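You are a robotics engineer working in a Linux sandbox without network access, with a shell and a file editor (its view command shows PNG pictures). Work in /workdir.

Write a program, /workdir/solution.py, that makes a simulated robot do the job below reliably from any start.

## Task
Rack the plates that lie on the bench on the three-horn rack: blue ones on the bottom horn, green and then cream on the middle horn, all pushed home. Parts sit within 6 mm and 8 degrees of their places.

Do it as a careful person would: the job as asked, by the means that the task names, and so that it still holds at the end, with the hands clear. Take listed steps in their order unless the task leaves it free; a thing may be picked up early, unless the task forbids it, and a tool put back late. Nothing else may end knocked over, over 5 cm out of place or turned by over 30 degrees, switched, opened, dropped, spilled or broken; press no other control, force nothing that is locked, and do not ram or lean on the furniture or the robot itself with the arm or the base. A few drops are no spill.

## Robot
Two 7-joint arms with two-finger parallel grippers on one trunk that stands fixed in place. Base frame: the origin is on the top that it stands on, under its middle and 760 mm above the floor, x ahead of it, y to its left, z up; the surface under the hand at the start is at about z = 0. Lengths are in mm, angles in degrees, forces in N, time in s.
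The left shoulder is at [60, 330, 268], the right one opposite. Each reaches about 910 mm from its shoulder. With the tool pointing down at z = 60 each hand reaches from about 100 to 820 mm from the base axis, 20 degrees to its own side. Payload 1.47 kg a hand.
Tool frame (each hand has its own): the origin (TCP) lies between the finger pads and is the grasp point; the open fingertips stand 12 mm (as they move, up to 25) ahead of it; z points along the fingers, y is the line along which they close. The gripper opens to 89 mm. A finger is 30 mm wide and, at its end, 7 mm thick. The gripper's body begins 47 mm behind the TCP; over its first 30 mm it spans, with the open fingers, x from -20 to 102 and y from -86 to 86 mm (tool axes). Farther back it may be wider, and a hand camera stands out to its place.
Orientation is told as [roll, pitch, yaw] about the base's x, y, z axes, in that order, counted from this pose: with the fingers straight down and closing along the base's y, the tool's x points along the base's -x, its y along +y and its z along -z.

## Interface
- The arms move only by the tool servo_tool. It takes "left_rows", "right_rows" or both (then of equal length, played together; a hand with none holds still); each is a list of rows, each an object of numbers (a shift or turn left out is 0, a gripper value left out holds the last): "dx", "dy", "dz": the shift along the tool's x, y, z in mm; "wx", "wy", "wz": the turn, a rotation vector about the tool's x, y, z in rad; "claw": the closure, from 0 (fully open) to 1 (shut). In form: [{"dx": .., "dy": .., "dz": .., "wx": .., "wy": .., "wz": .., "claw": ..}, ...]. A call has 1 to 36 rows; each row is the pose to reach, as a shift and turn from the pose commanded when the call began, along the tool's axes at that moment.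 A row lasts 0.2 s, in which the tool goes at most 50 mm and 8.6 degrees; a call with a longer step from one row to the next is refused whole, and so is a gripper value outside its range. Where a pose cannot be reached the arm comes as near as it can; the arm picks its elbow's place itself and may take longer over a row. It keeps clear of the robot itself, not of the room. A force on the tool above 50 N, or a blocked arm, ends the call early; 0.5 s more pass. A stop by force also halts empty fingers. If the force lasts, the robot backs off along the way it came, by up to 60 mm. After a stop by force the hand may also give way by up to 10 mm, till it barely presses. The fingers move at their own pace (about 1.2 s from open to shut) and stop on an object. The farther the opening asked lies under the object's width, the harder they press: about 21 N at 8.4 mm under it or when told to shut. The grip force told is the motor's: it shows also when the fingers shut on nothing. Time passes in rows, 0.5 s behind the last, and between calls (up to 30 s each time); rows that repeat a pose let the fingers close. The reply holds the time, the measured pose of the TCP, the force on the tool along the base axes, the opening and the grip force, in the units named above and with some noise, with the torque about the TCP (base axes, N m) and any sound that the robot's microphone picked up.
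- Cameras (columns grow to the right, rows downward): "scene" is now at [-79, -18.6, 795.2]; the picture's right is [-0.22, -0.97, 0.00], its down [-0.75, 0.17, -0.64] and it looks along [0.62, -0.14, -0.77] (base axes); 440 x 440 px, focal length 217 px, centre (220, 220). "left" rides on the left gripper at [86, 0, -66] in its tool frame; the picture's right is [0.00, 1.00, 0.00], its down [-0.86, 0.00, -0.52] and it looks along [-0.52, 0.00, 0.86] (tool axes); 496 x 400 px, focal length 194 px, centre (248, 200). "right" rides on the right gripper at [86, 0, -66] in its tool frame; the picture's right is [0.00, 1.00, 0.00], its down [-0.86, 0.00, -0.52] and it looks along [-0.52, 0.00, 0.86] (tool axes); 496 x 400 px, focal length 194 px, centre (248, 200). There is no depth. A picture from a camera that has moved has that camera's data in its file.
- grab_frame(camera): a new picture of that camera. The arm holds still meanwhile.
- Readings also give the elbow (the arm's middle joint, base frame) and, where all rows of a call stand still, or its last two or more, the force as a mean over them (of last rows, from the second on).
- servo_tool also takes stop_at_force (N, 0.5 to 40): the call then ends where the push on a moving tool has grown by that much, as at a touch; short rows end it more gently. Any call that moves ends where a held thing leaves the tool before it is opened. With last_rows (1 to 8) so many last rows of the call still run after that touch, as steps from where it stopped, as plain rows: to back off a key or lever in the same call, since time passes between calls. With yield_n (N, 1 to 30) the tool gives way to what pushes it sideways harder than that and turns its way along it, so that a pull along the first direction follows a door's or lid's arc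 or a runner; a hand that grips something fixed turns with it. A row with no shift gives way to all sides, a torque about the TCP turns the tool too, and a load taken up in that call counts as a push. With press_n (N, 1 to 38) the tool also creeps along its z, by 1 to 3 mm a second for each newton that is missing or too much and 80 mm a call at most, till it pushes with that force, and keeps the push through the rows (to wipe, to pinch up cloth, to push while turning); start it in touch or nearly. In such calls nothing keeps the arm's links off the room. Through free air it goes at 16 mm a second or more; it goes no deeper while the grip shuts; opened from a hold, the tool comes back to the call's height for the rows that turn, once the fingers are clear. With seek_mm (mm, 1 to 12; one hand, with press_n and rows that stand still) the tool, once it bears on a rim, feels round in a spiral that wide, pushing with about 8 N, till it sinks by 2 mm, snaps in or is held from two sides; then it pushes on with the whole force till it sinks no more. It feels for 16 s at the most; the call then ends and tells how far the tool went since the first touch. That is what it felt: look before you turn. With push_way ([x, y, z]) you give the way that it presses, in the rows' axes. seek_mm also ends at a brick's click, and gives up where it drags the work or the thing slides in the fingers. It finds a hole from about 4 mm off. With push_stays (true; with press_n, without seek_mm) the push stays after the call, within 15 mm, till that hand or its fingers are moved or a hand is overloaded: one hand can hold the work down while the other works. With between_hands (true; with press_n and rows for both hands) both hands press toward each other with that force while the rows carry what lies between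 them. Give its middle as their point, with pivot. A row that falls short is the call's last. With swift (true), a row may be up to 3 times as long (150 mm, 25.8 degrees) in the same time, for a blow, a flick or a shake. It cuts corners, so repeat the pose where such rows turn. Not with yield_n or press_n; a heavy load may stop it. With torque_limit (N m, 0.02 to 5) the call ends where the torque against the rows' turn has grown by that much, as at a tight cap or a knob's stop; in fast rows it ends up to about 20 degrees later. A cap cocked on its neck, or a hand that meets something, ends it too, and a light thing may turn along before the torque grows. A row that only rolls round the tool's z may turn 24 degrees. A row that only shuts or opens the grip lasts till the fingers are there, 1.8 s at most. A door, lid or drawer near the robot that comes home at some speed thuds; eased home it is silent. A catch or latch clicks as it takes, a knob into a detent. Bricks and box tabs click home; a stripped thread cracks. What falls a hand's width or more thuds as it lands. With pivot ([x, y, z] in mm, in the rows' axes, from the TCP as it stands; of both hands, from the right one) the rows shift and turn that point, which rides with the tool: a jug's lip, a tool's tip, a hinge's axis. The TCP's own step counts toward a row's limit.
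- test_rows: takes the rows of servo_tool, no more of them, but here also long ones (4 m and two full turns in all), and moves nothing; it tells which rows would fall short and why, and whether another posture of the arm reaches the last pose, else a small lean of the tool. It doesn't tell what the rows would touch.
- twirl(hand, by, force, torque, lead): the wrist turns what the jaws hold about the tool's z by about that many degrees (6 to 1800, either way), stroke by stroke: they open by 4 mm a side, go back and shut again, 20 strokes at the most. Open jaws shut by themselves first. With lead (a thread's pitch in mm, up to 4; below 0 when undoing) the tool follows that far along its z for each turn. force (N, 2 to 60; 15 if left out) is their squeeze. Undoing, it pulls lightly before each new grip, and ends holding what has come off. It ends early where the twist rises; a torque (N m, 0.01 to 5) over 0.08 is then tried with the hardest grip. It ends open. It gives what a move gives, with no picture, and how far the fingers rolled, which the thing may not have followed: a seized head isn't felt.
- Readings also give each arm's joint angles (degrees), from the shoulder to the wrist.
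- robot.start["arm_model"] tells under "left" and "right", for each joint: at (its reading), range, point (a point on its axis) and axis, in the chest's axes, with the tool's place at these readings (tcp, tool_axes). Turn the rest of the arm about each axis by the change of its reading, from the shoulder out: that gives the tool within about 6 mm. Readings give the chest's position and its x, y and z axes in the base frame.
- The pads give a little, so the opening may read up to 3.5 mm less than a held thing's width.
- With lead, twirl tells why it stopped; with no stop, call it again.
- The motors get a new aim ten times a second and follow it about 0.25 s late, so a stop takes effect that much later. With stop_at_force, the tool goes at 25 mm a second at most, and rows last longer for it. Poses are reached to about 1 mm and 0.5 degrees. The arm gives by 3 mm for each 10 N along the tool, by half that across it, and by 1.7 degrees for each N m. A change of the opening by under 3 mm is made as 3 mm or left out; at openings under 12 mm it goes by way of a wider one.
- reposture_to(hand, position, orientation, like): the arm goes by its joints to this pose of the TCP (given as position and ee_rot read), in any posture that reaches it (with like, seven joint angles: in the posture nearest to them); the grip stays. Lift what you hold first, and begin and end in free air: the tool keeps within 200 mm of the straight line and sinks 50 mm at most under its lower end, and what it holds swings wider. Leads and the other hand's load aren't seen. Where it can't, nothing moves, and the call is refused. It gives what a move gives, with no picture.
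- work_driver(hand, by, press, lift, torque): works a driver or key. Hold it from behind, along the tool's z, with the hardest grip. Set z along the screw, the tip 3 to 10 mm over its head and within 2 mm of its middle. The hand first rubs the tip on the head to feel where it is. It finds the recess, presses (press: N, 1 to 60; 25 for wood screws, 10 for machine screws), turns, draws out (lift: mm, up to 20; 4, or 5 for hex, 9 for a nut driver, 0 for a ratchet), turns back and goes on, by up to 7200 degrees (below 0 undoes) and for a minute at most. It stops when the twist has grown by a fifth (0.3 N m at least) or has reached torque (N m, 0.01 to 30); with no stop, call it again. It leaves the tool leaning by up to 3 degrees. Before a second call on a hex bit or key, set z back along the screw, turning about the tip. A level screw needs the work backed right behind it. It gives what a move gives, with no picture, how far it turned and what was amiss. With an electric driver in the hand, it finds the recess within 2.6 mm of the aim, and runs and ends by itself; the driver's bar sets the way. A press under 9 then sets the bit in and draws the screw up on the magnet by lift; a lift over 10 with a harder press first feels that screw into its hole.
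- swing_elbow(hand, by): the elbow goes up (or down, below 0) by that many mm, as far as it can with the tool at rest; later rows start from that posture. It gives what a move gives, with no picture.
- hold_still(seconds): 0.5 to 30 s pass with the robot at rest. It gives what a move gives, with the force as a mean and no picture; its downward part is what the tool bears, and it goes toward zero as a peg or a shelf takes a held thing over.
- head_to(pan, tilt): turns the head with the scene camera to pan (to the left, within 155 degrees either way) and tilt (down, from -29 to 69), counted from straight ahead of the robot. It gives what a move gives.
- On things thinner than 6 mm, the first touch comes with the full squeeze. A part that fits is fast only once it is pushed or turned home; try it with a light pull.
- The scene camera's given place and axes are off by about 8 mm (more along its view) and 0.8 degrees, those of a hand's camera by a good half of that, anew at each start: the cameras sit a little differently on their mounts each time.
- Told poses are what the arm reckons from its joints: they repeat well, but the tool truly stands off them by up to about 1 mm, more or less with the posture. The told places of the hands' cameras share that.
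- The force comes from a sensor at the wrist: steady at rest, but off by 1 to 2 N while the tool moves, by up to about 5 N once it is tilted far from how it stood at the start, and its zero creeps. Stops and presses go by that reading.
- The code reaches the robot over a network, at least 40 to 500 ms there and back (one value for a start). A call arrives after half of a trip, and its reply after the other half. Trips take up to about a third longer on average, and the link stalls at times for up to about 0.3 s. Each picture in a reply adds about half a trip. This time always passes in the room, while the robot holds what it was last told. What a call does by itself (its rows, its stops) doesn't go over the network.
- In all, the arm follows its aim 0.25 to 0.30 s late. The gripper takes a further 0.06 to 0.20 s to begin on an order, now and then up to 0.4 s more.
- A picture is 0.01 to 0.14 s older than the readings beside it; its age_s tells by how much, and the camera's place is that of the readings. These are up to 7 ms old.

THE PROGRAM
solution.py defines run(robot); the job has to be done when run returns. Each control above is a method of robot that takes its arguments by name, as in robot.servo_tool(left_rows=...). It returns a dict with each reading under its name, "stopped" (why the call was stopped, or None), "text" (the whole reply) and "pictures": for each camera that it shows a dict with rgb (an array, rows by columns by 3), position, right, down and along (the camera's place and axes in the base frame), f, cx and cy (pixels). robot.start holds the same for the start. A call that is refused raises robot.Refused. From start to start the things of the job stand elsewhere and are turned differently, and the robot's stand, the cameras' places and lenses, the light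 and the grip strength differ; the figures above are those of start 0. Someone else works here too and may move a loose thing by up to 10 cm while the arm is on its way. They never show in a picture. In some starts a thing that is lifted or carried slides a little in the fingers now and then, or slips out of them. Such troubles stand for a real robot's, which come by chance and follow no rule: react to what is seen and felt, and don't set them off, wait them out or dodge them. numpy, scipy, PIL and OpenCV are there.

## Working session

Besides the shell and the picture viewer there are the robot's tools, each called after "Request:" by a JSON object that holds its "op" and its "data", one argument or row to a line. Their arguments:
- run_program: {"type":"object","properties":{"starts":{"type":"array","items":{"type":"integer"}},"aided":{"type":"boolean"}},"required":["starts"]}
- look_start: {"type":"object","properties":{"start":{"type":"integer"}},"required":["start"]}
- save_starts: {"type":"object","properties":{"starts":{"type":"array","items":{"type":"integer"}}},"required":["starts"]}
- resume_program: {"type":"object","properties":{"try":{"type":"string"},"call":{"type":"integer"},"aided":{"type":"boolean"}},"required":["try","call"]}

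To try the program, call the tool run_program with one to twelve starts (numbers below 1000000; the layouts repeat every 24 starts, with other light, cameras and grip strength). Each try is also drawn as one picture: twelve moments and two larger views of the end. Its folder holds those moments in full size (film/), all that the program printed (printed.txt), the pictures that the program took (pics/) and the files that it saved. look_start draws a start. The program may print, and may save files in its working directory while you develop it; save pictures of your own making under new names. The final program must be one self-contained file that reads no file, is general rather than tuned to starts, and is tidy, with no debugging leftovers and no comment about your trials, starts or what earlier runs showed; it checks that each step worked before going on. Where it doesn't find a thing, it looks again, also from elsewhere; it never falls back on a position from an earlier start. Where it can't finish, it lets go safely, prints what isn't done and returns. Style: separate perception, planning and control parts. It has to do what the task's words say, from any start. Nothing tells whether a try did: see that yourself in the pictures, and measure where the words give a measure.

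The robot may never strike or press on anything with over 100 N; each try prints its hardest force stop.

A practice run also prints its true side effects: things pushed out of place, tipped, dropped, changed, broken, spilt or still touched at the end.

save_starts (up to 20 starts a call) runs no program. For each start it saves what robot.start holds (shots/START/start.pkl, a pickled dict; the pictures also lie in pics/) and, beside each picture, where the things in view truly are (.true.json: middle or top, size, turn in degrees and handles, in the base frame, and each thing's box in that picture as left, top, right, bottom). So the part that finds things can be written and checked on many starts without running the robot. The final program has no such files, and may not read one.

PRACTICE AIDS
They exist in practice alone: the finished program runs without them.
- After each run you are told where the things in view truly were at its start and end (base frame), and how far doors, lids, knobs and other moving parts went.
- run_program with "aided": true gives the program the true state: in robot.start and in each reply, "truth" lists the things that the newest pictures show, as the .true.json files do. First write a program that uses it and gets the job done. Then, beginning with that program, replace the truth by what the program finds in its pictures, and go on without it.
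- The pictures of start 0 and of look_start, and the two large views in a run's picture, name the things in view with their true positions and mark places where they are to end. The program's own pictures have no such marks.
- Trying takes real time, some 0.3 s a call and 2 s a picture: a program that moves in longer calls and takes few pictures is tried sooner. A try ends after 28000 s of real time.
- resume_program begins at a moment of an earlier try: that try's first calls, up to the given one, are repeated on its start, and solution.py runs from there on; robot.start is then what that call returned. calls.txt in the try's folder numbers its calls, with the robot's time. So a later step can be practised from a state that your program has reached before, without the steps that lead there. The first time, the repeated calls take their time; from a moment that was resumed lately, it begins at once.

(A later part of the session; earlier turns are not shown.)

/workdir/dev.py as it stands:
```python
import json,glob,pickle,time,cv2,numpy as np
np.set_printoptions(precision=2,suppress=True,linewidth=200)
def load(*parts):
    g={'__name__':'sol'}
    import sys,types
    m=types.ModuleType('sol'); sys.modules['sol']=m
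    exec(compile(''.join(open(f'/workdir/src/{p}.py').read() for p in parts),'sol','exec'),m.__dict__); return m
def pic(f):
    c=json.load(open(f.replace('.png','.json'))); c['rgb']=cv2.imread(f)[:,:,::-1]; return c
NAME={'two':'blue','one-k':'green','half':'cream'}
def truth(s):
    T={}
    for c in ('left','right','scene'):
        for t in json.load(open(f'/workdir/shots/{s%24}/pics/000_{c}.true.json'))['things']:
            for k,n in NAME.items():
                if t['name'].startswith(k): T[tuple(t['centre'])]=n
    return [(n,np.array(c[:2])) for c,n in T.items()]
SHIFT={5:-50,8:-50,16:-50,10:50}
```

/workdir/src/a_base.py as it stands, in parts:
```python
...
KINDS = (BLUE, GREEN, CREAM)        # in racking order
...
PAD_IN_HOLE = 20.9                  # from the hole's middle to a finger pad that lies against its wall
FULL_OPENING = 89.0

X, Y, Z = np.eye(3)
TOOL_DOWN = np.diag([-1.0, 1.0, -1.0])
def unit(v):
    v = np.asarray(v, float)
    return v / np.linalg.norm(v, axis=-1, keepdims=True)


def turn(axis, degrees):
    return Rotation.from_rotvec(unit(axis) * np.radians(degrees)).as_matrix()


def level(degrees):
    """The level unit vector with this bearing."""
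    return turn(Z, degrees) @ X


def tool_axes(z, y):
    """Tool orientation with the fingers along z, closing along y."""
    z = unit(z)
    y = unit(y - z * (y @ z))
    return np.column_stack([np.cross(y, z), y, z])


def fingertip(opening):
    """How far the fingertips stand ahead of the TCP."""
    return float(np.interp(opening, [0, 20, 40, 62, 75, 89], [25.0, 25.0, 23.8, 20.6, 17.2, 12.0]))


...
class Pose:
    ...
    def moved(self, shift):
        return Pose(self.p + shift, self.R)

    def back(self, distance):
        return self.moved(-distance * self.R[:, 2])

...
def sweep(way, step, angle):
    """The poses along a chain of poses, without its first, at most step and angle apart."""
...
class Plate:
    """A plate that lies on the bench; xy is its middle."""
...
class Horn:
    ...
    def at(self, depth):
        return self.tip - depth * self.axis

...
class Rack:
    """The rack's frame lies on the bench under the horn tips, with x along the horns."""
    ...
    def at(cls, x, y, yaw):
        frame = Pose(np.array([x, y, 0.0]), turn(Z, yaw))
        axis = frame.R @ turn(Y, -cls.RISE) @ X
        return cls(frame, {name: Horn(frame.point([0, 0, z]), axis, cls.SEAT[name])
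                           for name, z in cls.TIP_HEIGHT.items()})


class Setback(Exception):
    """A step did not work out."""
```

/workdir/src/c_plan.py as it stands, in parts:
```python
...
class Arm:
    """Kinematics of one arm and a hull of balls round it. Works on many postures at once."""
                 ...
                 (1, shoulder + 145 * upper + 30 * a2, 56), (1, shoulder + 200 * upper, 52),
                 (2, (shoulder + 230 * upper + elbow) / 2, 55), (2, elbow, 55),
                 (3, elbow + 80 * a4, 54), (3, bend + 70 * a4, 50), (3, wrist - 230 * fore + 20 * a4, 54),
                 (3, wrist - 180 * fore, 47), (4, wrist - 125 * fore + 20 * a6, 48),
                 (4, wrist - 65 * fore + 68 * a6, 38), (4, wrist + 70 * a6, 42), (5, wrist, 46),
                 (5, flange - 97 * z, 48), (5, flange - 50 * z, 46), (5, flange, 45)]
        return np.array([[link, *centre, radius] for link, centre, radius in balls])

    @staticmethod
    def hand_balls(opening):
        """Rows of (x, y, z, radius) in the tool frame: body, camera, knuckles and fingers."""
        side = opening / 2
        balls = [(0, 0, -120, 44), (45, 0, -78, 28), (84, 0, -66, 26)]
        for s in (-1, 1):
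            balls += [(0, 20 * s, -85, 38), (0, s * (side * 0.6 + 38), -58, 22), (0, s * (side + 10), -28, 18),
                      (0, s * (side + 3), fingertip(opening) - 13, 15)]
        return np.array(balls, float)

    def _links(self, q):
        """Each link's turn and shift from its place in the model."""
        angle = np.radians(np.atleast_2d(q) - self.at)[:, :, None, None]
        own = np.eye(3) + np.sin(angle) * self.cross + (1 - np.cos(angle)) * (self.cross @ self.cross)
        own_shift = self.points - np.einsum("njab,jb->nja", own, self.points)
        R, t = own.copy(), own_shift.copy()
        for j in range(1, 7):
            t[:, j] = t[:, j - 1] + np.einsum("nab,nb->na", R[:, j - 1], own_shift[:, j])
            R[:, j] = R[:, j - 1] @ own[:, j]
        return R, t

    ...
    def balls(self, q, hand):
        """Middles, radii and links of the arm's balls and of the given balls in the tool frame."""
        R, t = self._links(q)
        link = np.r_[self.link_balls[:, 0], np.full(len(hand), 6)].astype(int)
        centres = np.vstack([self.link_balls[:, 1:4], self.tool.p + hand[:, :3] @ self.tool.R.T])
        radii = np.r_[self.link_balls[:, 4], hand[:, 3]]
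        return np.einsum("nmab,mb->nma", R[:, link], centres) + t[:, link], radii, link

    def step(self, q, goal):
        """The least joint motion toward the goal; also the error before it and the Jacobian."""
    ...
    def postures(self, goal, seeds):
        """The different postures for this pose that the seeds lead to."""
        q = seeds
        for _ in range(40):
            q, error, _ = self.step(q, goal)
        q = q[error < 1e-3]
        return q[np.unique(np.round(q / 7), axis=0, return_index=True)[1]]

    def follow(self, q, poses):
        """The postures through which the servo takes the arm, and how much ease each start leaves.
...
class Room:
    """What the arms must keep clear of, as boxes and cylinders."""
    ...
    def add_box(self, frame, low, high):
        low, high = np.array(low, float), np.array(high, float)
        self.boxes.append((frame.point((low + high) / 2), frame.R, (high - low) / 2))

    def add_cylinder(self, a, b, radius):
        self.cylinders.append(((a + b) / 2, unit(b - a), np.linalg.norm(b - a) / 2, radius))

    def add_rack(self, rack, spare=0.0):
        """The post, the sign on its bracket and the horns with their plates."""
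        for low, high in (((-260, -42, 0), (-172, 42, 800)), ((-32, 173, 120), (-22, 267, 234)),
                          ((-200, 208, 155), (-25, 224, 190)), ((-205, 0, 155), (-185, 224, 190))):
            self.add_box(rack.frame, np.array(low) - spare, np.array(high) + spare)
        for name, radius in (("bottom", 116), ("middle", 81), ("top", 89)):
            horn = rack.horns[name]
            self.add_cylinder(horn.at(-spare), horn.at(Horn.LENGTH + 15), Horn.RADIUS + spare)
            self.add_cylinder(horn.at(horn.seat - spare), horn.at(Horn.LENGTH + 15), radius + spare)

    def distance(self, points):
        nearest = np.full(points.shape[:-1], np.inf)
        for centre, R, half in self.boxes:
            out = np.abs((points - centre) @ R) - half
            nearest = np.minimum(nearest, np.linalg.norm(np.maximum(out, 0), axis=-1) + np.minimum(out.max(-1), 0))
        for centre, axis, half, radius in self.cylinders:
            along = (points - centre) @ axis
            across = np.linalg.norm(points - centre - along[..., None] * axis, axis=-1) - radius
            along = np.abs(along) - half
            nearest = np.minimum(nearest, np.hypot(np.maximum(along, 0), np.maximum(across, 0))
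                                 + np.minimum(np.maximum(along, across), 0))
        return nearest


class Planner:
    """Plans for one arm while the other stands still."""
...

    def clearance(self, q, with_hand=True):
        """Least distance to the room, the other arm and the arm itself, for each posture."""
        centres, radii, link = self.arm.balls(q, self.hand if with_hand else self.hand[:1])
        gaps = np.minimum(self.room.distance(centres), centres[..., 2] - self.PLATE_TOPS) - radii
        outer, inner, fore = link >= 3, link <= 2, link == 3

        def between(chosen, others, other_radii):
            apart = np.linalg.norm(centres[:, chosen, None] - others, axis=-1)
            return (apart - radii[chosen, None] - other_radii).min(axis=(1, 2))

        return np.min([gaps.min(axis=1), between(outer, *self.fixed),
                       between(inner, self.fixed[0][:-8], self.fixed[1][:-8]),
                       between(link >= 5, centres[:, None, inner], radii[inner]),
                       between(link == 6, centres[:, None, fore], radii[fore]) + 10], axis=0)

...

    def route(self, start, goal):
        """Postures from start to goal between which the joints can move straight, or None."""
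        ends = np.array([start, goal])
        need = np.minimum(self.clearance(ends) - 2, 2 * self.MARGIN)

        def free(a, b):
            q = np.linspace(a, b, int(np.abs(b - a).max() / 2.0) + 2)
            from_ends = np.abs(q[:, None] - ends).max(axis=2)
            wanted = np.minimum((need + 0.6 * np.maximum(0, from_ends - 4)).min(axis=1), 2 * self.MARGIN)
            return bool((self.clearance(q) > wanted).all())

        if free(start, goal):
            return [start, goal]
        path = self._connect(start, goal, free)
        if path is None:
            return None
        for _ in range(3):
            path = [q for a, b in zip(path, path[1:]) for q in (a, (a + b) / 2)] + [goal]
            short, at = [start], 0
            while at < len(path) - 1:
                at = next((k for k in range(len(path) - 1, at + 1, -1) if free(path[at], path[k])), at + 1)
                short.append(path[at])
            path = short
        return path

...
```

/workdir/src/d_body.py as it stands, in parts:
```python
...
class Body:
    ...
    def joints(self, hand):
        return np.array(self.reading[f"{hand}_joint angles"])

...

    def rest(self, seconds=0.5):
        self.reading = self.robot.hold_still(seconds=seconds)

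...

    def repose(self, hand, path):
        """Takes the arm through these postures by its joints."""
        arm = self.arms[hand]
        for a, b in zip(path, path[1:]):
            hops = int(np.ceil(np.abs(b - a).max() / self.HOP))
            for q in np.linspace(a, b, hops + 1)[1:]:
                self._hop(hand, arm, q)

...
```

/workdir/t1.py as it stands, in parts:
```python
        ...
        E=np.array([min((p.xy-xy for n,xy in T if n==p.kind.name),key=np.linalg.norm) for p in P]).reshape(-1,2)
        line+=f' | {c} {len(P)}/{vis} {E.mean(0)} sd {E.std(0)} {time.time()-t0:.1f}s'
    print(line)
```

```bash
cd /workdir && python3 - <<'E'
s=open('src/c_plan.py').read()
# hand balls: fingers last
old=s[s.index("    @staticmethod\n    def hand_balls"):s.index("    def _links(self, q):")]
new='''    @staticmethod
    def hand_balls(opening):
        """Rows of (x, y, z, radius) in the tool frame: body, camera, knuckles and, the last four, fingers."""
        side = opening / 2
        pairs = [(20, -85, 38), (side * 0.6 + 38, -58, 22), (side + 10, -28, 18),
                 (side + 3, fingertip(opening) - 13, 15)]
        return np.array([(0, 0, -120, 44), (45, 0, -78, 28), (84, 0, -66, 26)]
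                        + [(0, sign * y, z, radius) for y, z, radius in pairs for sign in (-1, 1)], float)

'''
s=s.replace(old,new)
old=s[s.index("    def add_rack("):s.index("    def distance(self, points):")]
new='''    def add_rack(self, rack, spare=0.0):
        """The post and its foot, the sign on its bracket and the horns with their plates."""
        for low, high in (((-260, -42, 0), (-172, 42, 800)), ((-295, -92, 0), (-125, 92, 20)),
                          ((-32, 173, 120), (-22, 267, 234)), ((-200, 208, 155), (-25, 224, 190)),
                          ((-205, 0, 155), (-185, 224, 190))):
            self.add_box(rack.frame, np.array(low) - spare, np.array(high) + spare)
        for name, radius in (("bottom", 116), ("middle", 81), ("top", 89)):
            horn = rack.horns[name]
            self.add_cylinder(horn.at(-spare), horn.at(Horn.LENGTH + 15), Horn.RADIUS + spare)
            self.add_cylinder(horn.at(horn.seat - spare), horn.at(Horn.LENGTH + 15), radius + spare)

'''
s=s.replace(old,new)
old=s[s.index("    def clearance(self, q, with_hand=True):"):s.index("    def route(self, start, goal):")]
new='''    def _gaps(self, q):
        """For each posture, each ball's distance to the room, the other arm and the arm itself."""
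        centres, radii, link = self.arm.balls(q, self.hand)
        gaps = np.minimum(self.room.distance(centres), centres[..., 2] - self.PLATE_TOPS)
        inner, fore = link <= 2, link == 3
        for chosen, others, other_radii in ((link >= 3, *self.fixed),
                                            (inner, self.fixed[0][:-8], self.fixed[1][:-8]),
                                            (link >= 5, centres[:, None, inner], radii[inner]),
                                            (link == 6, centres[:, None, fore], radii[fore] - 10)):
            apart = np.linalg.norm(centres[:, chosen, None] - others, axis=-1) - other_radii
            gaps[:, chosen] = np.minimum(gaps[:, chosen], apart.min(axis=2))
        return gaps - radii

    def clearance(self, q):
        return self._gaps(q).min(axis=1)

    def rate(self, q, way, slack=0.0):
        """For each posture, the cost of following the way from it by the servo; infinite where it can't."""
        trail, ease = self.arm.follow(q, [way[0]] + sweep(way, 35, 9))
        gaps = self._gaps(trail.reshape(-1, 7)).reshape(*trail.shape[:2], -1).min(axis=1)
        links, hand = gaps[:, :-len(self.hand)].min(axis=1), gaps[:, -len(self.hand):-4].min(axis=1)
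        twisted = np.maximum(0, np.abs(trail[..., [2, 4]]).max(axis=1) - [35, 70]) @ [0.4, 0.1]
        cost = 1.5 * np.maximum(0, 50 - links) + np.maximum(0, 30 - hand) + 2 * np.maximum(0, 30 - ease) + twisted
        return np.where((links > self.MARGIN - slack) & (hand > 0) & (ease > self.EASE - slack), cost, np.inf)

    def postures_for(self, way, now, tries=50):
        """Postures at the way's first pose from which the servo can follow it: (cost, posture), best first."""
        toward = way[0].p - self.arm.shoulder
        upright = np.array([np.degrees(np.arctan2(toward[1], toward[0])), 0, 0, 90, 0, 60, 0])
        seeds = np.vstack([now, upright + self.rng.uniform(-1, 1, (tries, 7)) * [50, 40, 70, 50, 150, 70, 170]])
        q = self.arm.postures(way[0], np.clip(seeds, self.arm.low, self.arm.high))
        if len(q):
            q = q[(self.clearance(q) > self.MARGIN) & (np.abs(q[:, 2]) < 100)]
        if not len(q):
            return []
        cost = self.rate(q, way) + np.linalg.norm((q - now) * [1, 1, 1, 1, 0.7, 0.7, 0.4], axis=1) / 8
        return [(cost[i], q[i]) for i in np.argsort(cost) if np.isfinite(cost[i])]

    def choose(self, ways, now):
        """The handiest of these ways and the postures that lead to its start, or None."""
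        options = [(cost, k, q) for k, way in enumerate(ways) for cost, q in self.postures_for(way, now)[:2]]
        for _, k, q in sorted(options, key=lambda option: option[0])[:4]:
            path = self.route(now, q)
            if path is not None:
                return ways[k], path
        return None

'''
s=s.replace(old,new)
open('src/c_plan.py','w').write(s)
E
cat > src/c_ways.py <<'E'
# ======================================================================================
# Planning: the tool's ways
# ======================================================================================

HANDOVER = np.array([440.0, -80.0, 220.0])      # the plate's middle; its faces look left and right
HOVER = 130.0
STANDOFF = 45.0                                 # from the horn's tip to a held plate, while that is measured


def from_above(x, y, z, bearing, lean=0.0):
    """The tool pointing down with its camera toward the bearing, and leaning that way."""
    out = level(bearing)
    return Pose(np.array([x, y, z], float), tool_axes(-Z + np.tan(np.radians(lean)) * out, np.cross(out, Z)))


LOOKOUT = {"left": from_above(510, 230, 420, 0, 13), "right": from_above(530, -440, 420, 0, 13)}
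CALIBRATION_POSES = {
    "left": [from_above(560, 130, 200, 70), from_above(560, -60, 170, -10), from_above(560, -20, 260, -90),
             from_above(470, 60, 150, -140, -15)],
    "right": [from_above(580, -330, 200, 70), from_above(580, -460, 170, -10), from_above(580, -420, 260, -90),
              from_above(520, -250, 150, -140, -15)]}


def horn_views(horn, sights):
    """Poses that show the horn's tip, given the camera's bearing off the horn, its height angle and its side-glance."""
    poses = []
    for bearing, height, glance in sights:
        out = turn(Z, bearing) @ turn(horn.left, -height) @ unit(horn.axis * [1, 1, 0])
        aim = turn(Z, glance) @ -out
        R = tool_axes(aim, np.cross(aim, Z)) @ turn(Y, 14)
        poses.append(Pose(horn.at(15) + 215 * out - R @ CAMERA, R))
    return poses


def ring_width(kind):
    return kind.radius - PAD_IN_HOLE


def ring_opening(kind):
    return min(FULL_OPENING, ring_width(kind) + 16)


def ring_grip(plate, bearing, flip):
    """One finger in the hole, the other on the rim at this bearing, their tips just over the bench."""
    out = level(bearing)
    middle = (plate.kind.radius + PAD_IN_HOLE) / 2
    return Pose(np.array([*plate.xy, fingertip(ring_width(plate.kind)) + 1.5]) + middle * out, tool_axes(-Z, flip * out))


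def over(grip):
    """Where the camera sees the whole plate before the grip."""
    return grip.moved(HOVER * Z - 30 * grip.R[:, 0])


def presenting(kind, flip):
    """The ring grip once the plate stands upright at the handover, held from below."""
    flat = Plate(kind, np.zeros(2))
    grip, upright = ring_grip(flat, 90, flip), turn(X, -90)
    return Pose(HANDOVER + upright @ (grip.p - flat.centre), upright @ grip.R)


def lifting_way(plate, bearing, flip):
    """Over the plate, grip, lift, carry it flat, stand it upright and draw back."""
    grip, upright = ring_grip(plate, bearing, flip), presenting(plate.kind, flip)
    flat = ring_grip(Plate(plate.kind, HANDOVER[:2] + [20, 40]), 90, flip).moved(80 * Z)
    return [over(grip), grip, grip.moved(70 * Z), flat, upright, upright.back(90)]


def free_bearings(plate, others, room):
    """The bearings at which the outer finger has room beside the rim."""
    bearings = []
    for bearing in np.arange(0, 360, 30):
        out = level(bearing)
        finger = [plate.centre + (plate.kind.radius + a) * out + b * np.cross(Z, out)
                  for a in (6, 22) for b in (-15, 0, 15)]
        gaps = [np.linalg.norm((finger - other.centre)[:, :2], axis=1).min() - other.kind.radius for other in others]
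        if min(gaps + [room.distance(np.array(finger)).min()]) > 5:
            bearings.append(bearing)
    return bearings


def pinch(kind, centre, normal):
    """The upright plate held by its faces near its top, with the hand leaning to its left."""
    left = unit(np.cross(Z, normal))
    up = np.cross(normal, left)
    return Pose(centre + kind.pinch * turn(normal, -5) @ up, tool_axes(-left - up, normal))


def threading_depth(horn):
    return min(32.0, horn.seat - 38)


def hanging_way(kind, horn):
    """Up to the presented plate, pinch, carry it round the sign, thread it on and draw back."""
    take, on = pinch(kind, HANDOVER, Y), pinch(kind, horn.at(threading_depth(horn)), horn.axis)
    lane = horn.at(-125) + 200 * horn.left
    lane[2] = max(lane[2], HANDOVER[2])
    return [take.back(110), take, pinch(kind, lane, horn.axis), pinch(kind, horn.at(-90), horn.axis),
            pinch(kind, horn.at(-STANDOFF), horn.axis), on, on.back(70)]


PUSH_OPENING = 62.0


def pushing(horn, depth, slant):
    """The fingers astride the horn with their tips at this depth, the hand coming from slant degrees left of above."""
    across = turn(horn.axis, -slant) @ horn.up
    R = tool_axes(-horn.axis - across, np.cross(across, horn.axis))
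    return Pose(horn.at(depth) + 10 * across - R @ [15, 0, fingertip(PUSH_OPENING)], R)


def hooking(xy, shoulder, flip):
    """The shut fingers in the hole of a plate at xy; they lean outward where it is far."""
    out = np.r_[xy - shoulder[:2], 0]
    lean = np.arcsin(np.clip((np.linalg.norm(out) - 670) / 320, 0, 0.6))
    R = tool_axes(np.sin(lean) * unit(out) - np.cos(lean) * Z, flip * unit(out))
    return Pose(np.array([*xy, 2.5 + 7 * np.sin(lean)]) - (fingertip(0) - 3 * np.sin(lean)) * R[:, 2], R)


def sliding_track(plate, others, room, shoulders):
    """Points on the bench along which the plate can slide to a free place that both hands reach."""
    def grid(xs, ys):
        return np.stack(np.meshgrid(xs, ys), axis=-1).reshape(-1, 2)

    def free(points):
        """Room round the plate at these points, and whether the hand fits over them."""
        def off_room(z):
            return room.distance(np.concatenate([points, np.full_like(points[..., :1], z)], axis=-1))
        gaps = [np.linalg.norm(points - other.xy, axis=-1) - other.kind.radius for other in others]
        return (np.min(gaps + [off_room(10)], axis=0) - plate.kind.radius,
                np.min([off_room(z) for z in (110, 170, 240, 380)], axis=0))

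    goals = grid(np.arange(400, 621, 30), np.arange(-240, 181, 30))
    goals = goals[np.linalg.norm(goals[:, None] - shoulders[:, :2], axis=2).max(axis=1) < 650]
    goals = goals[np.linalg.norm(goals - plate.xy, axis=1) > 40]
    bends = grid(np.arange(420, 701, 28), np.arange(-760, 241, 40))
    share = np.linspace(0, 1, 20)[:, None]

    def cost(a, b):
        gap, headroom = free(a[..., None, :] + share * (b - a)[..., None, :])
        crowding = 0.3 * np.maximum(0, 20 - gap) + 2 * np.maximum(0, -gap) + np.maximum(0, 85 - headroom)
        return np.linalg.norm(b - a, axis=-1) * (1 + crowding.mean(axis=-1))

    total = (cost(plate.xy, bends)[:, None] + cost(bends[:, None], goals[None])
             + 10 * np.maximum(0, 40 - free(goals)[0]))
    bend, goal = np.unravel_index(total.argmin(), total.shape)
    return [plate.xy, bends[bend], goals[goal]]


def sliding_way(track, shoulder, flip):
    down = [hooking(xy, shoulder, flip) for xy in track]
    return [over(down[0]), down[0].moved(35 * Z), *down, down[-1].moved(90 * Z)]


E
python3 - <<'E'
s=open('/workdir/src/a_base.py').read()
s=s.replace("FULL_OPENING = 89.0\n","FULL_OPENING = 89.0\nCAMERA = np.array([86.0, 0.0, -66.0])      # in the tool frame\n")
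open('/workdir/src/a_base.py','w').write(s)
s=open('/workdir/src/d_body.py').read()
s=s[:s.index("    def repose(self, hand, path):")]+'''    def _repose(self, hand, path):
        """Takes the arm through these postures by its joints; tells whether it kept to them."""
        arm, hand_balls = self.arms[hand], Arm.hand_balls(FULL_OPENING)
        for a, b in zip(path, path[1:]):
            for q in np.linspace(a, b, int(np.ceil(np.abs(b - a).max() / self.HOP)) + 1)[1:]:
                pose = arm.pose(q)
                angles = Rotation.from_matrix(pose.R @ TOOL_DOWN).as_euler("xyz", degrees=True)
                try:
                    self.reading = self.robot.reposture_to(hand=hand, position=pose.p.tolist(),
                                                           orientation=angles.tolist(), like=q.tolist())
                except self.robot.Refused:
                    return False
                planned, reached = arm.balls(np.array([q, self.joints(hand)]), hand_balls)[0]
                if self.reading["stopped"] or np.linalg.norm(planned - reached, axis=1).max() > 35:
                    return False
        return True

    def approach(self, hand, ways):
        """Brings the empty hand to the start of the handiest of these ways, in a posture that can follow it."""
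        for _ in range(5):
            planner = self.planner(hand)
            choice = planner.choose(ways, self.joints(hand))
            if choice is None:
                raise OutOfReach(f"the {hand} arm has no free way")
            way, path = choice
            if self._repose(hand, path) and np.isfinite(planner.rate(self.joints(hand)[None], way, slack=7)[0]):
                return way
        raise Setback(f"the {hand} arm did not come to its posture")


'''
s=s.replace('''    def rest(self''','''    def picture(self, camera):
        self.reading = self.robot.grab_frame(camera=camera)
        return self.reading["pictures"][camera]

    def turn_head(self, pan, tilt):
        self.reading = self.robot.head_to(pan=pan, tilt=tilt)

    def rest(self''')
open('/workdir/src/d_body.py','w').write(s)
s=open('/workdir/src/a_base.py').read()
s=s.replace('''    """A step did not work out."""
''','''    """A step did not work out."""


class OutOfReach(Setback):
    """An arm has no way to do a step."""
''')
open('/workdir/src/a_base.py','w').write(s)
E
cat > t2.py <<'E'
from dev import *
m=load('a_base','b_sight','c_plan','c_ways')
import sys
Q=lambda q:np.round(q).astype(int).tolist()
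for s in map(int,sys.argv[1:]):
    st=pickle.load(open(f'shots/{s}/start.pkl','rb')); A={h:m.Arm(st,h) for h in('left','right')}; q={h:np.array(st[h+'_joint angles']) for h in A}
    rack=m.Rack.at(376+SHIFT.get(s,0),-600,0); room=m.Room(); room.add_rack(rack); rng=np.random.default_rng(0)
    def go(h,ways,op=89,tag=''):
        o='left' if h=='right' else 'right'; t0=time.time()
        P=m.Planner(A[h],room,A[o],q[o],op,rng); c=P.choose(ways,q[h])
        if c is None: print(s,tag,h,'NONE',f'{time.time()-t0:.1f}s'); return
        way,path=c; tr,ease=A[h].follow(path[-1][None],[way[0]]+m.sweep(way,35,9)); g=P._gaps(tr[0])
        print(s,tag,h,[i for i,w in enumerate(ways) if w is way],len(path),Q(path[-1]),'->',Q(tr[0,-1]),f'ease {ease[0]:.0f} links {g[:,:17].min():.0f} hand {g[:,17:-4].min():.0f} cost {P.rate(path[-1][None],way)[0]:.0f} {time.time()-t0:.1f}s')
        q[h]=tr[0,-1]; return way
    for h in A: go(h,[[m.LOOKOUT[h]]],tag='look')
    for h in A: go(h,[m.CALIBRATION_POSES[h]+[m.LOOKOUT[h]]],tag='cal')
    for n,S in (('middle',[(85,5,0),(60,-30,10),(30,5,25)]),('bottom',[(55,15,5),(25,15,30),(10,35,35)])):
        for p in m.horn_views(rack.horns[n],S): go('right',[[p]],tag=n)
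    go('right',[[m.LOOKOUT['right']]])
    plates=[m.Plate({k.name:k for k in m.KINDS}[n],xy.astype(float)) for n,xy in truth(s)]
    plates.sort(key=lambda p:(m.KINDS.index(p.kind),np.linalg.norm(p.xy-A['left'].shoulder[:2])))
    sh=np.array([A[h].shoulder for h in A])
    while plates:
        p=plates.pop(0); k=p.kind; horn=rack.horns[k.horn]
        lw=lambda:[m.lifting_way(p,b,f) for b in m.free_bearings(p,plates,room) for f in(1,-1) if np.linalg.norm(m.ring_grip(p,b,f).p[:2]-sh[0,:2])<700]
        if not lw() or not go('left',[w[:-1] for w in lw()],m.ring_opening(k),f'pick {k.name} {p.xy}'):
            t0=time.time(); tr=m.sliding_track(p,plates,room,sh); print('   track',*tr,f'{time.time()-t0:.1f}s')
            go('right',[m.sliding_way(tr,sh[1],f) for f in(1,-1)],0,'slide'); p.xy=tr[-1]; go('right',[[m.LOOKOUT['right']]])
            go('left',[w[:-1] for w in lw()],m.ring_opening(k),f'pick {k.name} {p.xy}')
        go('right',[m.hanging_way(k,horn)],50,'hang'); go('left',[[m.LOOKOUT['left']]])
        go('right',[[m.pushing(horn,-25,sl),m.pushing(horn,horn.seat-k.thickness,sl)] for sl in(20,35,50,65)],62,'push'); horn.seat-=k.thickness
        room=m.Room(); room.add_rack(rack)
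        go('right',[[m.LOOKOUT['right']]])
E
python3 t2.py 0
```

```text
0 look left [0] 2 [33, -13, -16, 102, -7, 78, 18] -> [33, -13, -16, 102, -7, 78, 18] ease 55 links 53 hand 220 cost 0 0.0s
0 look right [0] 2 [-50, -9, 31, 98, 9, 78, -19] -> [-50, -9, 31, 98, 9, 78, -19] ease 49 links 78 hand 153 cost 0 0.0s
0 cal left [0] 2 [52, 17, -34, 103, 10, 63, 85] -> [24, -12, -8, 102, -5, 78, 16] ease 40 links 50 hand 146 cost 0 0.2s
0 cal right [0] 2 [-30, 13, 33, 108, -8, 61, -64] -> [-14, -8, 0, 98, 3, 78, -15] ease 40 links 85 hand 67 cost 0 0.2s
0 middle right [0] 2 [3, -5, 20, 144, -74, 113, 140] -> [3, -5, 20, 144, -74, 113, 140] ease 35 links 42 hand 45 cost 12 0.0s
0 middle right NONE 0.0s
0 middle right [0] 2 [1, 35, 0, 90, -75, 125, 127] -> [1, 35, 0, 90, -75, 125, 127] ease 48 links 127 hand 136 cost 1 0.0s
0 bottom right [0] 2 [28, 46, -23, 106, -46, 98, 147] -> [28, 46, -23, 106, -46, 98, 147] ease 28 links 59 hand 45 cost 4 0.0s
0 bottom right [0] 2 [18, 59, -27, 85, -47, 99, 136] -> [18, 59, -27, 85, -47, 99, 136] ease 39 links 59 hand 61 cost 0 0.0s
0 bottom right [0] 2 [10, 47, -26, 81, -37, 97, 129] -> [10, 47, -26, 81, -37, 97, 129] ease 46 links 133 hand 129 cost 0 0.0s
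0  right [0] 2 [11, -9, -23, 98, -1, 78, -12] -> [11, -9, -23, 98, -1, 78, -12] ease 51 links 81 hand 153 cost 0 0.0s
0 pick blue [465. -37.] left [5] 2 [50, 13, -14, 115, 4, 52, 4] -> [25, 25, -1, 131, 112, 81, -67] ease 46 links 51 hand 35 cost 4 1.5s
0 hang right [0] 2 [35, -42, 16, 143, -30, 51, -116] -> [-17, -39, 2, 154, -49, 60, -80] ease 25 links 50 hand 6 cost 33 0.1s
0  left [0] 2 [25, -12, -9, 102, -6, 78, 16] -> [25, -12, -9, 102, -6, 78, 16] ease 56 links 51 hand 220 cost 0 0.0s
0 push right [2] 2 [-46, 35, 42, 100, -57, 109, -146] -> [-64, 10, 47, 133, -51, 91, -147] ease 28 links 39 hand 6 cost 50 0.1s
0  right [0] 3 [-48, -9, 30, 98, 9, 78, -19] -> [-48, -9, 30, 98, 9, 78, -19] ease 49 links 80 hand 153 cost 0 0.2s
0 pick blue [ 460. -251.] left [3] 2 [51, 38, 6, 77, -4, 66, 57] -> [1, 27, 24, 130, 107, 71, -70] ease 39 links 48 hand 35 cost 6 0.6s
0 hang right [0] 2 [37, -41, 15, 143, -31, 51, -115] -> [-15, -39, 0, 154, -50, 61, -79] ease 26 links 50 hand 6 cost 33 0.1s
0  left [0] 2 [-24, -15, 32, 102, 6, 78, 7] -> [-24, -15, 32, 102, 6, 78, 7] ease 50 links 51 hand 220 cost 0 0.0s
0 push right [2] 2 [-40, 32, 33, 101, -53, 106, -148] -> [-51, 12, 35, 129, -50, 91, -148] ease 27 links 48 hand 6 cost 34 0.1s
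0  right [0] 2 [-46, -9, 28, 98, 8, 78, -19] -> [-46, -9, 28, 98, 8, 78, -19] ease 50 links 82 hand 153 cost 0 0.0s
   track [ 475. -482.] [ 420 -240] [ 400 -210] 2.3s
0 slide right NONE 0.1s
0  right [0] 2 [-46, -9, 28, 98, 8, 78, -19] -> [-46, -9, 28, 98, 8, 78, -19] ease 50 links 82 hand 153 cost 0 0.0s
0 pick blue [ 400 -210] left [3] 2 [38, 33, 19, 86, -12, 63, -1] -> [-3, 28, 29, 130, 106, 70, -71] ease 42 links 48 hand 35 cost 6 1.6s
0 hang right NONE 0.1s
0  left [0] 2 [-24, -15, 32, 102, 6, 78, 7] -> [-24, -15, 32, 102, 6, 78, 7] ease 50 links 50 hand 220 cost 0 0.0s
0 push right [2] 2 [-38, 31, 30, 101, -53, 105, -149] -> [-47, 15, 32, 125, -50, 93, -148] ease 26 links 57 hand 6 cost 31 0.1s
0  right [0] 2 [-42, -9, 24, 98, 8, 78, -18] -> [-42, -9, 24, 98, 8, 78, -18] ease 51 links 86 hand 153 cost 0 0.0s
0 pick green [478. 193.] left [1] 2 [3, 3, 8, 127, 0, 50, -49] -> [-8, 27, 33, 131, 105, 68, -70] ease 42 links 48 hand 39 cost 6 2.1s
0 hang right [0] 2 [30, -43, 20, 145, -26, 47, -118] -> [-24, -37, 8, 119, -37, 82, -105] ease 33 links 39 hand 14 cost 32 0.1s
0  left [0] 2 [-24, -15, 32, 102, 6, 78, 7] -> [-24, -15, 32, 102, 6, 78, 7] ease 50 links 51 hand 220 cost 0 0.0s
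0 push right [2] 3 [-140, -73, 71, 85, 11, 100, 134] -> [-120, -78, 59, 126, 6, 81, 126] ease 35 links 35 hand 15 cost 52 0.3s
0  right [0] 3 [-46, -9, 28, 98, 8, 78, -19] -> [-46, -9, 28, 98, 8, 78, -19] ease 50 links 82 hand 153 cost 0 0.1s
0 pick green [661. 170.] left [5] 2 [3, 31, 8, 88, -5, 62, -18] -> [-7, 27, 31, 131, 105, 69, -70] ease 42 links 48 hand 39 cost 6 2.1s
0 hang right [0] 2 [27, -44, 23, 145, -23, 46, -120] -> [-29, -38, 11, 119, -35, 80, -108] ease 33 links 39 hand 14 cost 32 0.1s
0  left [0] 2 [-29, -15, 36, 102, 8, 78, 6] -> [-29, -15, 36, 102, 8, 78, 6] ease 49 links 52 hand 220 cost 0 0.0s
0 push right [1] 4 [-149, -71, 69, 75, 18, 111, 121] -> [-131, -76, 58, 115, 13, 92, 110] ease 26 links 39 hand 15 cost 54 0.3s
0  right [0] 3 [-51, -9, 33, 97, 9, 78, -20] -> [-51, -9, 33, 97, 9, 78, -20] ease 48 links 76 hand 153 cost 0 0.1s
   track [ 705. -191.] [ 560 -200] [ 490 -150] 2.3s
0 slide right [0] 2 [0, 43, 15, 68, -11, 70, -87] -> [-2, 9, 25, 127, -5, 45, -86] ease 35 links 112 hand 43 cost 0 0.1s
0  right [0] 2 [-18, -8, 3, 98, 4, 78, -16] -> [-18, -8, 3, 98, 4, 78, -16] ease 54 links 95 hand 153 cost 0 0.0s
0 pick green [ 490 -150] left [5] 2 [33, 30, 14, 90, -8, 61, 19] -> [-5, 27, 29, 131, 105, 70, -70] ease 43 links 48 hand 39 cost 6 1.6s
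0 hang right [0] 2 [32, -42, 19, 145, -28, 48, -116] -> [-20, -37, 6, 118, -39, 84, -104] ease 33 links 39 hand 14 cost 32 0.1s
0  left [0] 2 [-22, -14, 31, 102, 5, 78, 8] -> [-22, -14, 31, 102, 5, 78, 8] ease 51 links 50 hand 220 cost 0 0.0s
0 push right [1] 4 [36, 48, -88, 76, -4, 108, 140] -> [68, 43, -114, 111, -14, 94, 140] ease 34 links 53 hand 15 cost 47 0.3s
0  right [0] 3 [23, -10, -33, 98, -3, 78, -10] -> [23, -10, -33, 98, -3, 78, -10] ease 47 links 74 hand 153 cost 0 0.2s
   track [ 682. -543.] [ 532 -480] [ 400 -210] 2.2s
0 slide right NONE 0.1s
0  right [0] 2 [23, -10, -33, 98, -3, 78, -10] -> [23, -10, -33, 98, -3, 78, -10] ease 47 links 74 hand 153 cost 0 0.0s
0 pick green [ 400 -210] left [5] 2 [42, 27, 15, 94, -8, 60, 30] -> [-3, 26, 28, 131, 106, 71, -69] ease 43 links 48 hand 39 cost 6 1.5s
0 hang right [0] 2 [51, -39, 5, 144, -41, 55, -106] -> [7, -37, -9, 117, -50, 94, -95] ease 35 links 39 hand 14 cost 32 0.1s
0  left [0] 2 [-21, -14, 30, 102, 5, 78, 8] -> [-21, -14, 30, 102, 5, 78, 8] ease 51 links 50 hand 220 cost 0 0.0s
0 push right [1] 3 [35, 56, -97, 76, 4, 108, 133] -> [58, 55, -114, 109, -3, 93, 130] ease 41 links 56 hand 15 cost 47 0.3s
0  right [0] 3 [27, -10, -37, 98, -4, 78, -10] -> [27, -10, -37, 98, -4, 78, -10] ease 45 links 71 hand 153 cost 1 0.2s
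0 pick cream [657. -22.] left [3] 2 [23, 39, 8, 74, -6, 67, 32] -> [-10, 26, 34, 131, 104, 68, -69] ease 35 links 48 hand 40 cost 6 1.1s
0 hang right [0] 2 [61, -39, -3, 144, -48, 58, -101] -> [19, -38, -15, 117, -55, 99, -91] ease 35 links 40 hand 6 cost 39 0.1s
0  left [0] 2 [-24, -15, 32, 102, 6, 78, 7] -> [-24, -15, 32, 102, 6, 78, 7] ease 50 links 51 hand 220 cost 0 0.0s
0 push right [0] 3 [-1, 26, -27, 62, -26, 124, 151] -> [3, 1, -27, 94, -33, 117, 158] ease 17 links 47 hand 15 cost 45 0.2s
0  right [0] 3 [6, -8, -19, 98, 0, 78, -13] -> [6, -8, -19, 98, 0, 78, -13] ease 52 links 83 hand 153 cost 0 0.3s
   track [ 680. -360.] [ 644 -320] [ 490 -150] 2.2s
0 slide right [0] 2 [5, 34, -14, 83, 9, 64, -98] -> [29, 8, -6, 127, 1, 45, -91] ease 45 links 112 hand 44 cost 0 0.2s
0  right [0] 2 [7, -8, -19, 98, 0, 78, -13] -> [7, -8, -19, 98, 0, 78, -13] ease 52 links 83 hand 153 cost 0 0.0s
0 pick cream [ 490 -150] left [5] 2 [32, 30, 16, 89, -9, 62, 21] -> [-7, 26, 32, 131, 105, 69, -69] ease 42 links 48 hand 40 cost 6 1.8s
0 hang right [0] 2 [39, -41, 14, 145, -34, 49, -111] -> [-8, -36, -1, 119, -44, 87, -99] ease 34 links 40 hand 2 cost 42 0.1s
0  left [0] 2 [-21, -14, 29, 102, 5, 78, 8] -> [-21, -14, 29, 102, 5, 78, 8] ease 51 links 50 hand 220 cost 0 0.0s
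0 push right [0] 4 [3, 27, -34, 62, -23, 123, 149] -> [10, 4, -35, 91, -32, 117, 157] ease 18 links 52 hand 16 cost 38 0.4s
0  right [0] 3 [17, -9, -28, 98, -2, 78, -11] -> [17, -9, -28, 98, -2, 78, -11] ease 49 links 77 hand 153 cost 0 0.1s
   track [ 468. -677.] [ 448 -320] [ 400 -210] 2.3s
0 slide right NONE 0.1s
0  right [0] 2 [17, -9, -28, 98, -2, 78, -11] -> [17, -9, -28, 98, -2, 78, -11] ease 49 links 77 hand 153 cost 0 0.0s
0 pick cream [ 400 -210] left [3] 2 [47, 31, 8, 87, -5, 62, -4] -> [12, 23, 11, 132, 109, 77, -67] ease 43 links 49 hand 40 cost 6 1.5s
0 hang right [0] 2 [44, -40, 10, 145, -37, 51, -109] -> [-2, -36, -4, 118, -47, 90, -97] ease 34 links 40 hand 2 cost 42 0.1s
0  left [0] 2 [-21, -14, 30, 102, 5, 78, 8] -> [-21, -14, 30, 102, 5, 78, 8] ease 51 links 50 hand 220 cost 0 0.0s
0 push right [0] 3 [1, 27, -30, 62, -24, 124, 150] -> [6, 6, -31, 88, -31, 118, 156] ease 19 links 57 hand 20 cost 32 0.2s
0  right [0] 4 [14, -9, -26, 98, -1, 78, -12] -> [14, -9, -26, 98, -1, 78, -12] ease 50 links 79 hand 153 cost 0 0.4s
   track [ 676. -754.] [ 476 -360] [ 400 -210] 2.2s
0 slide right NONE 0.1s
0  right [0] 2 [14, -9, -26, 98, -1, 78, -12] -> [14, -9, -26, 98, -1, 78, -12] ease 50 links 79 hand 153 cost 0 0.0s
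0 pick cream [ 400 -210] left [5] 2 [41, 28, 18, 93, -10, 61, 31] -> [-7, 26, 31, 131, 105, 69, -69] ease 42 links 48 hand 40 cost 6 1.5s
0 hang right [0] 2 [45, -40, 9, 145, -38, 51, -108] -> [0, -35, -5, 117, -47, 90, -96] ease 34 links 49 hand 2 cost 29 0.1s
0  left [0] 2 [-24, -15, 32, 102, 6, 78, 7] -> [-24, -15, 32, 102, 6, 78, 7] ease 50 links 51 hand 220 cost 0 0.0s
0 push right [0] 4 [21, 40, -71, 63, -6, 119, 135] -> [42, 25, -82, 87, -17, 111, 141] ease 31 links 68 hand 20 cost 29 0.4s
0  right [0] 3 [24, -10, -35, 98, -3, 78, -10] -> [24, -10, -35, 98, -3, 78, -10] ease 46 links 72 hand 153 cost 0 0.2s
```

```bash
cd /workdir && cat > t3.py <<'E'
from dev import *
m=load('a_base','b_sight','c_plan','c_ways')
Q=lambda q:np.round(q).astype(int).tolist()
st=pickle.load(open('shots/0/start.pkl','rb')); A={h:m.Arm(st,h) for h in('left','right')}
ql=np.array([20,-12,0,102,0,78,16.]); qr=np.array([-14,-8,0,98,3,78,-15.])
def push2(horn,depth,slant,th):
    across=m.turn(horn.axis,-slant)@horn.up; th=np.radians(th)
    R=m.tool_axes(-horn.axis*np.cos(th)-across*np.sin(th),-np.cross(across,horn.axis))
    return m.Pose(horn.at(depth)+10*across-R@[-15,0,20.6],R)
for x in (326,376,426):
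  rack=m.Rack.at(x,-600,0); room=m.Room(); room.add_rack(rack); P=m.Planner(A['right'],room,A['left'],ql,62,np.random.default_rng(0))
  for n,t in(('bottom',19),('middle',15)):
    h=rack.horns[n]
    for th in (72,):
      for sl in (30,45,60,75):
        way=[push2(h,-25,sl,th),push2(h,h.seat-t,sl,th)]
        seeds=np.array([-30,0,0,90,0,60,0])+P.rng.uniform(-1,1,(150,7))*[50,40,70,50,150,70,170]
        q=A['right'].postures(way[0],seeds); q=q[np.abs(q[:,2])<70]
        tr,ease=A['right'].follow(q,[way[0]]+m.sweep(way,35,9)); g=P._gaps(tr.reshape(-1,7)).reshape(*tr.shape[:2],-1).min(1)
        L=g[:,:17].min(1); i=np.argmax(np.minimum(np.minimum(L,ease+10),50)-0.1*np.abs(q[:,2]))
        print(x,n,th,sl,Q(q[i]),Q(tr[i,-1]),f'ease {ease[i]:.0f} links {L[i]:.0f} ({g[i,:17].argmin()})',Q(g[i,17:-4]))
E
python3 t3.py
```

```text
326 bottom 72 30 [-20, -7, -3, 136, -39, 60, 5] [-26, -32, -10, 160, -46, 58, -2] ease 21 links 39 (13) [36, 33, 13, 28, 28, 36, 36]
326 bottom 72 45 [-15, -5, -2, 140, -54, 64, 25] [-20, -32, -7, 165, -60, 62, 20] ease 16 links 22 (16) [33, 33, 13, 28, 28, 36, 36]
326 bottom 72 60 [-7, 1, -3, 141, -64, 73, 43] [-10, -25, -6, 167, -70, 71, 43] ease 14 links -19 (15) [9, 33, 13, 28, 28, 36, 36]
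326 bottom 72 75 [-5, 10, 1, 139, -71, 84, 58] [-7, -11, 0, 166, -74, 81, 63] ease 15 links -46 (14) [-5, 33, 13, 28, 28, 36, 36]
326 middle 72 30 [-23, -14, 3, 106, -32, 93, -15] [-26, -43, -5, 130, -36, 93, -25] ease 51 links -6 (16) [-6, 33, 12, 26, -5, 34, 8]
326 middle 72 45 [-13, -17, 1, 115, -46, 91, -2] [-15, -50, -4, 139, -49, 94, -11] ease 42 links 27 (16) [25, 33, 12, 29, 15, 34, 10]
326 middle 72 60 [-5, -18, -1, 122, -59, 94, 12] [-5, -54, -3, 148, -61, 98, 3] ease 33 links 67 (16) [49, 33, 12, 29, 29, 34, 22]
326 middle 72 75 [0, -16, -1, 129, -70, 99, 25] [0, -54, -1, 157, -71, 103, 16] ease 24 links 74 (16) [49, 33, 12, 29, 29, 34, 34]
376 bottom 72 30 [-29, 2, 8, 127, -38, 63, 6] [-33, -22, 2, 152, -40, 55, 0] ease 29 links 38 (13) [36, 33, 13, 28, 28, 36, 36]
376 bottom 72 45 [-16, 3, 1, 130, -52, 66, 25] [-20, -21, -3, 156, -57, 61, 23] ease 25 links 22 (16) [33, 33, 13, 28, 28, 36, 36]
376 bottom 72 60 [-10, 9, 2, 131, -63, 75, 42] [-13, -14, -1, 158, -68, 70, 44] ease 23 links -19 (15) [9, 33, 13, 28, 28, 36, 36]
376 bottom 72 75 [-6, 17, 3, 129, -70, 86, 56] [-7, -2, 2, 156, -73, 81, 63] ease 25 links -46 (14) [-5, 33, 13, 28, 28, 36, 36]
376 middle 72 30 [-17, -5, -1, 96, -32, 95, -13] [-20, -35, -5, 124, -36, 93, -20] ease 57 links -6 (16) [-6, 33, 12, 26, -5, 34, 8]
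376 middle 72 45 [-11, -8, 0, 106, -46, 93, 0] [-12, -40, -4, 134, -48, 93, -6] ease 47 links 27 (16) [25, 33, 12, 29, 15, 34, 10]
376 middle 72 60 [-3, -8, -2, 113, -58, 94, 13] [-3, -42, -3, 142, -61, 97, 8] ease 39 links 67 (16) [49, 33, 12, 29, 29, 34, 22]
376 middle 72 75 [-3, -6, 1, 119, -69, 99, 25] [-2, -41, 1, 150, -70, 99, 21] ease 31 links 74 (16) [49, 33, 12, 29, 29, 34, 34]
426 bottom 72 30 [-57, 13, 42, 115, -44, 70, 11] [-65, -16, 37, 145, -30, 52, -4] ease 36 links 41 (13) [36, 33, 13, 28, 28, 36, 36]
426 bottom 72 45 [-11, 12, -2, 119, -50, 69, 23] [-14, -11, -5, 147, -56, 63, 26] ease 34 links 22 (16) [33, 33, 13, 28, 28, 36, 36]
426 bottom 72 60 [-5, 17, -3, 120, -61, 76, 39] [-7, -5, -4, 148, -66, 71, 45] ease 33 links -19 (15) [9, 33, 13, 28, 28, 36, 36]
426 bottom 72 75 [-3, 24, 0, 118, -69, 87, 52] [-4, 6, 0, 147, -71, 82, 61] ease 34 links -46 (14) [-5, 33, 13, 28, 28, 36, 36]
426 middle 72 30 [-15, 5, -1, 85, -32, 97, -12] [-18, -26, -4, 118, -35, 92, -17] ease 50 links -6 (16) [-6, 33, 12, 26, -5, 34, 8]
426 middle 72 45 [-8, 2, -2, 95, -45, 94, 0] [-10, -30, -4, 127, -48, 92, -2] ease 54 links 27 (16) [25, 33, 12, 29, 15, 34, 10]
426 middle 72 60 [-1, 1, -3, 103, -58, 95, 12] [-2, -31, -4, 135, -60, 95, 12] ease 46 links 67 (16) [49, 33, 12, 29, 29, 34, 22]
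426 middle 72 75 [-1, 3, 0, 109, -69, 99, 24] [-1, -29, 0, 142, -70, 99, 24] ease 39 links 74 (16) [49, 33, 12, 29, 29, 34, 34]
```

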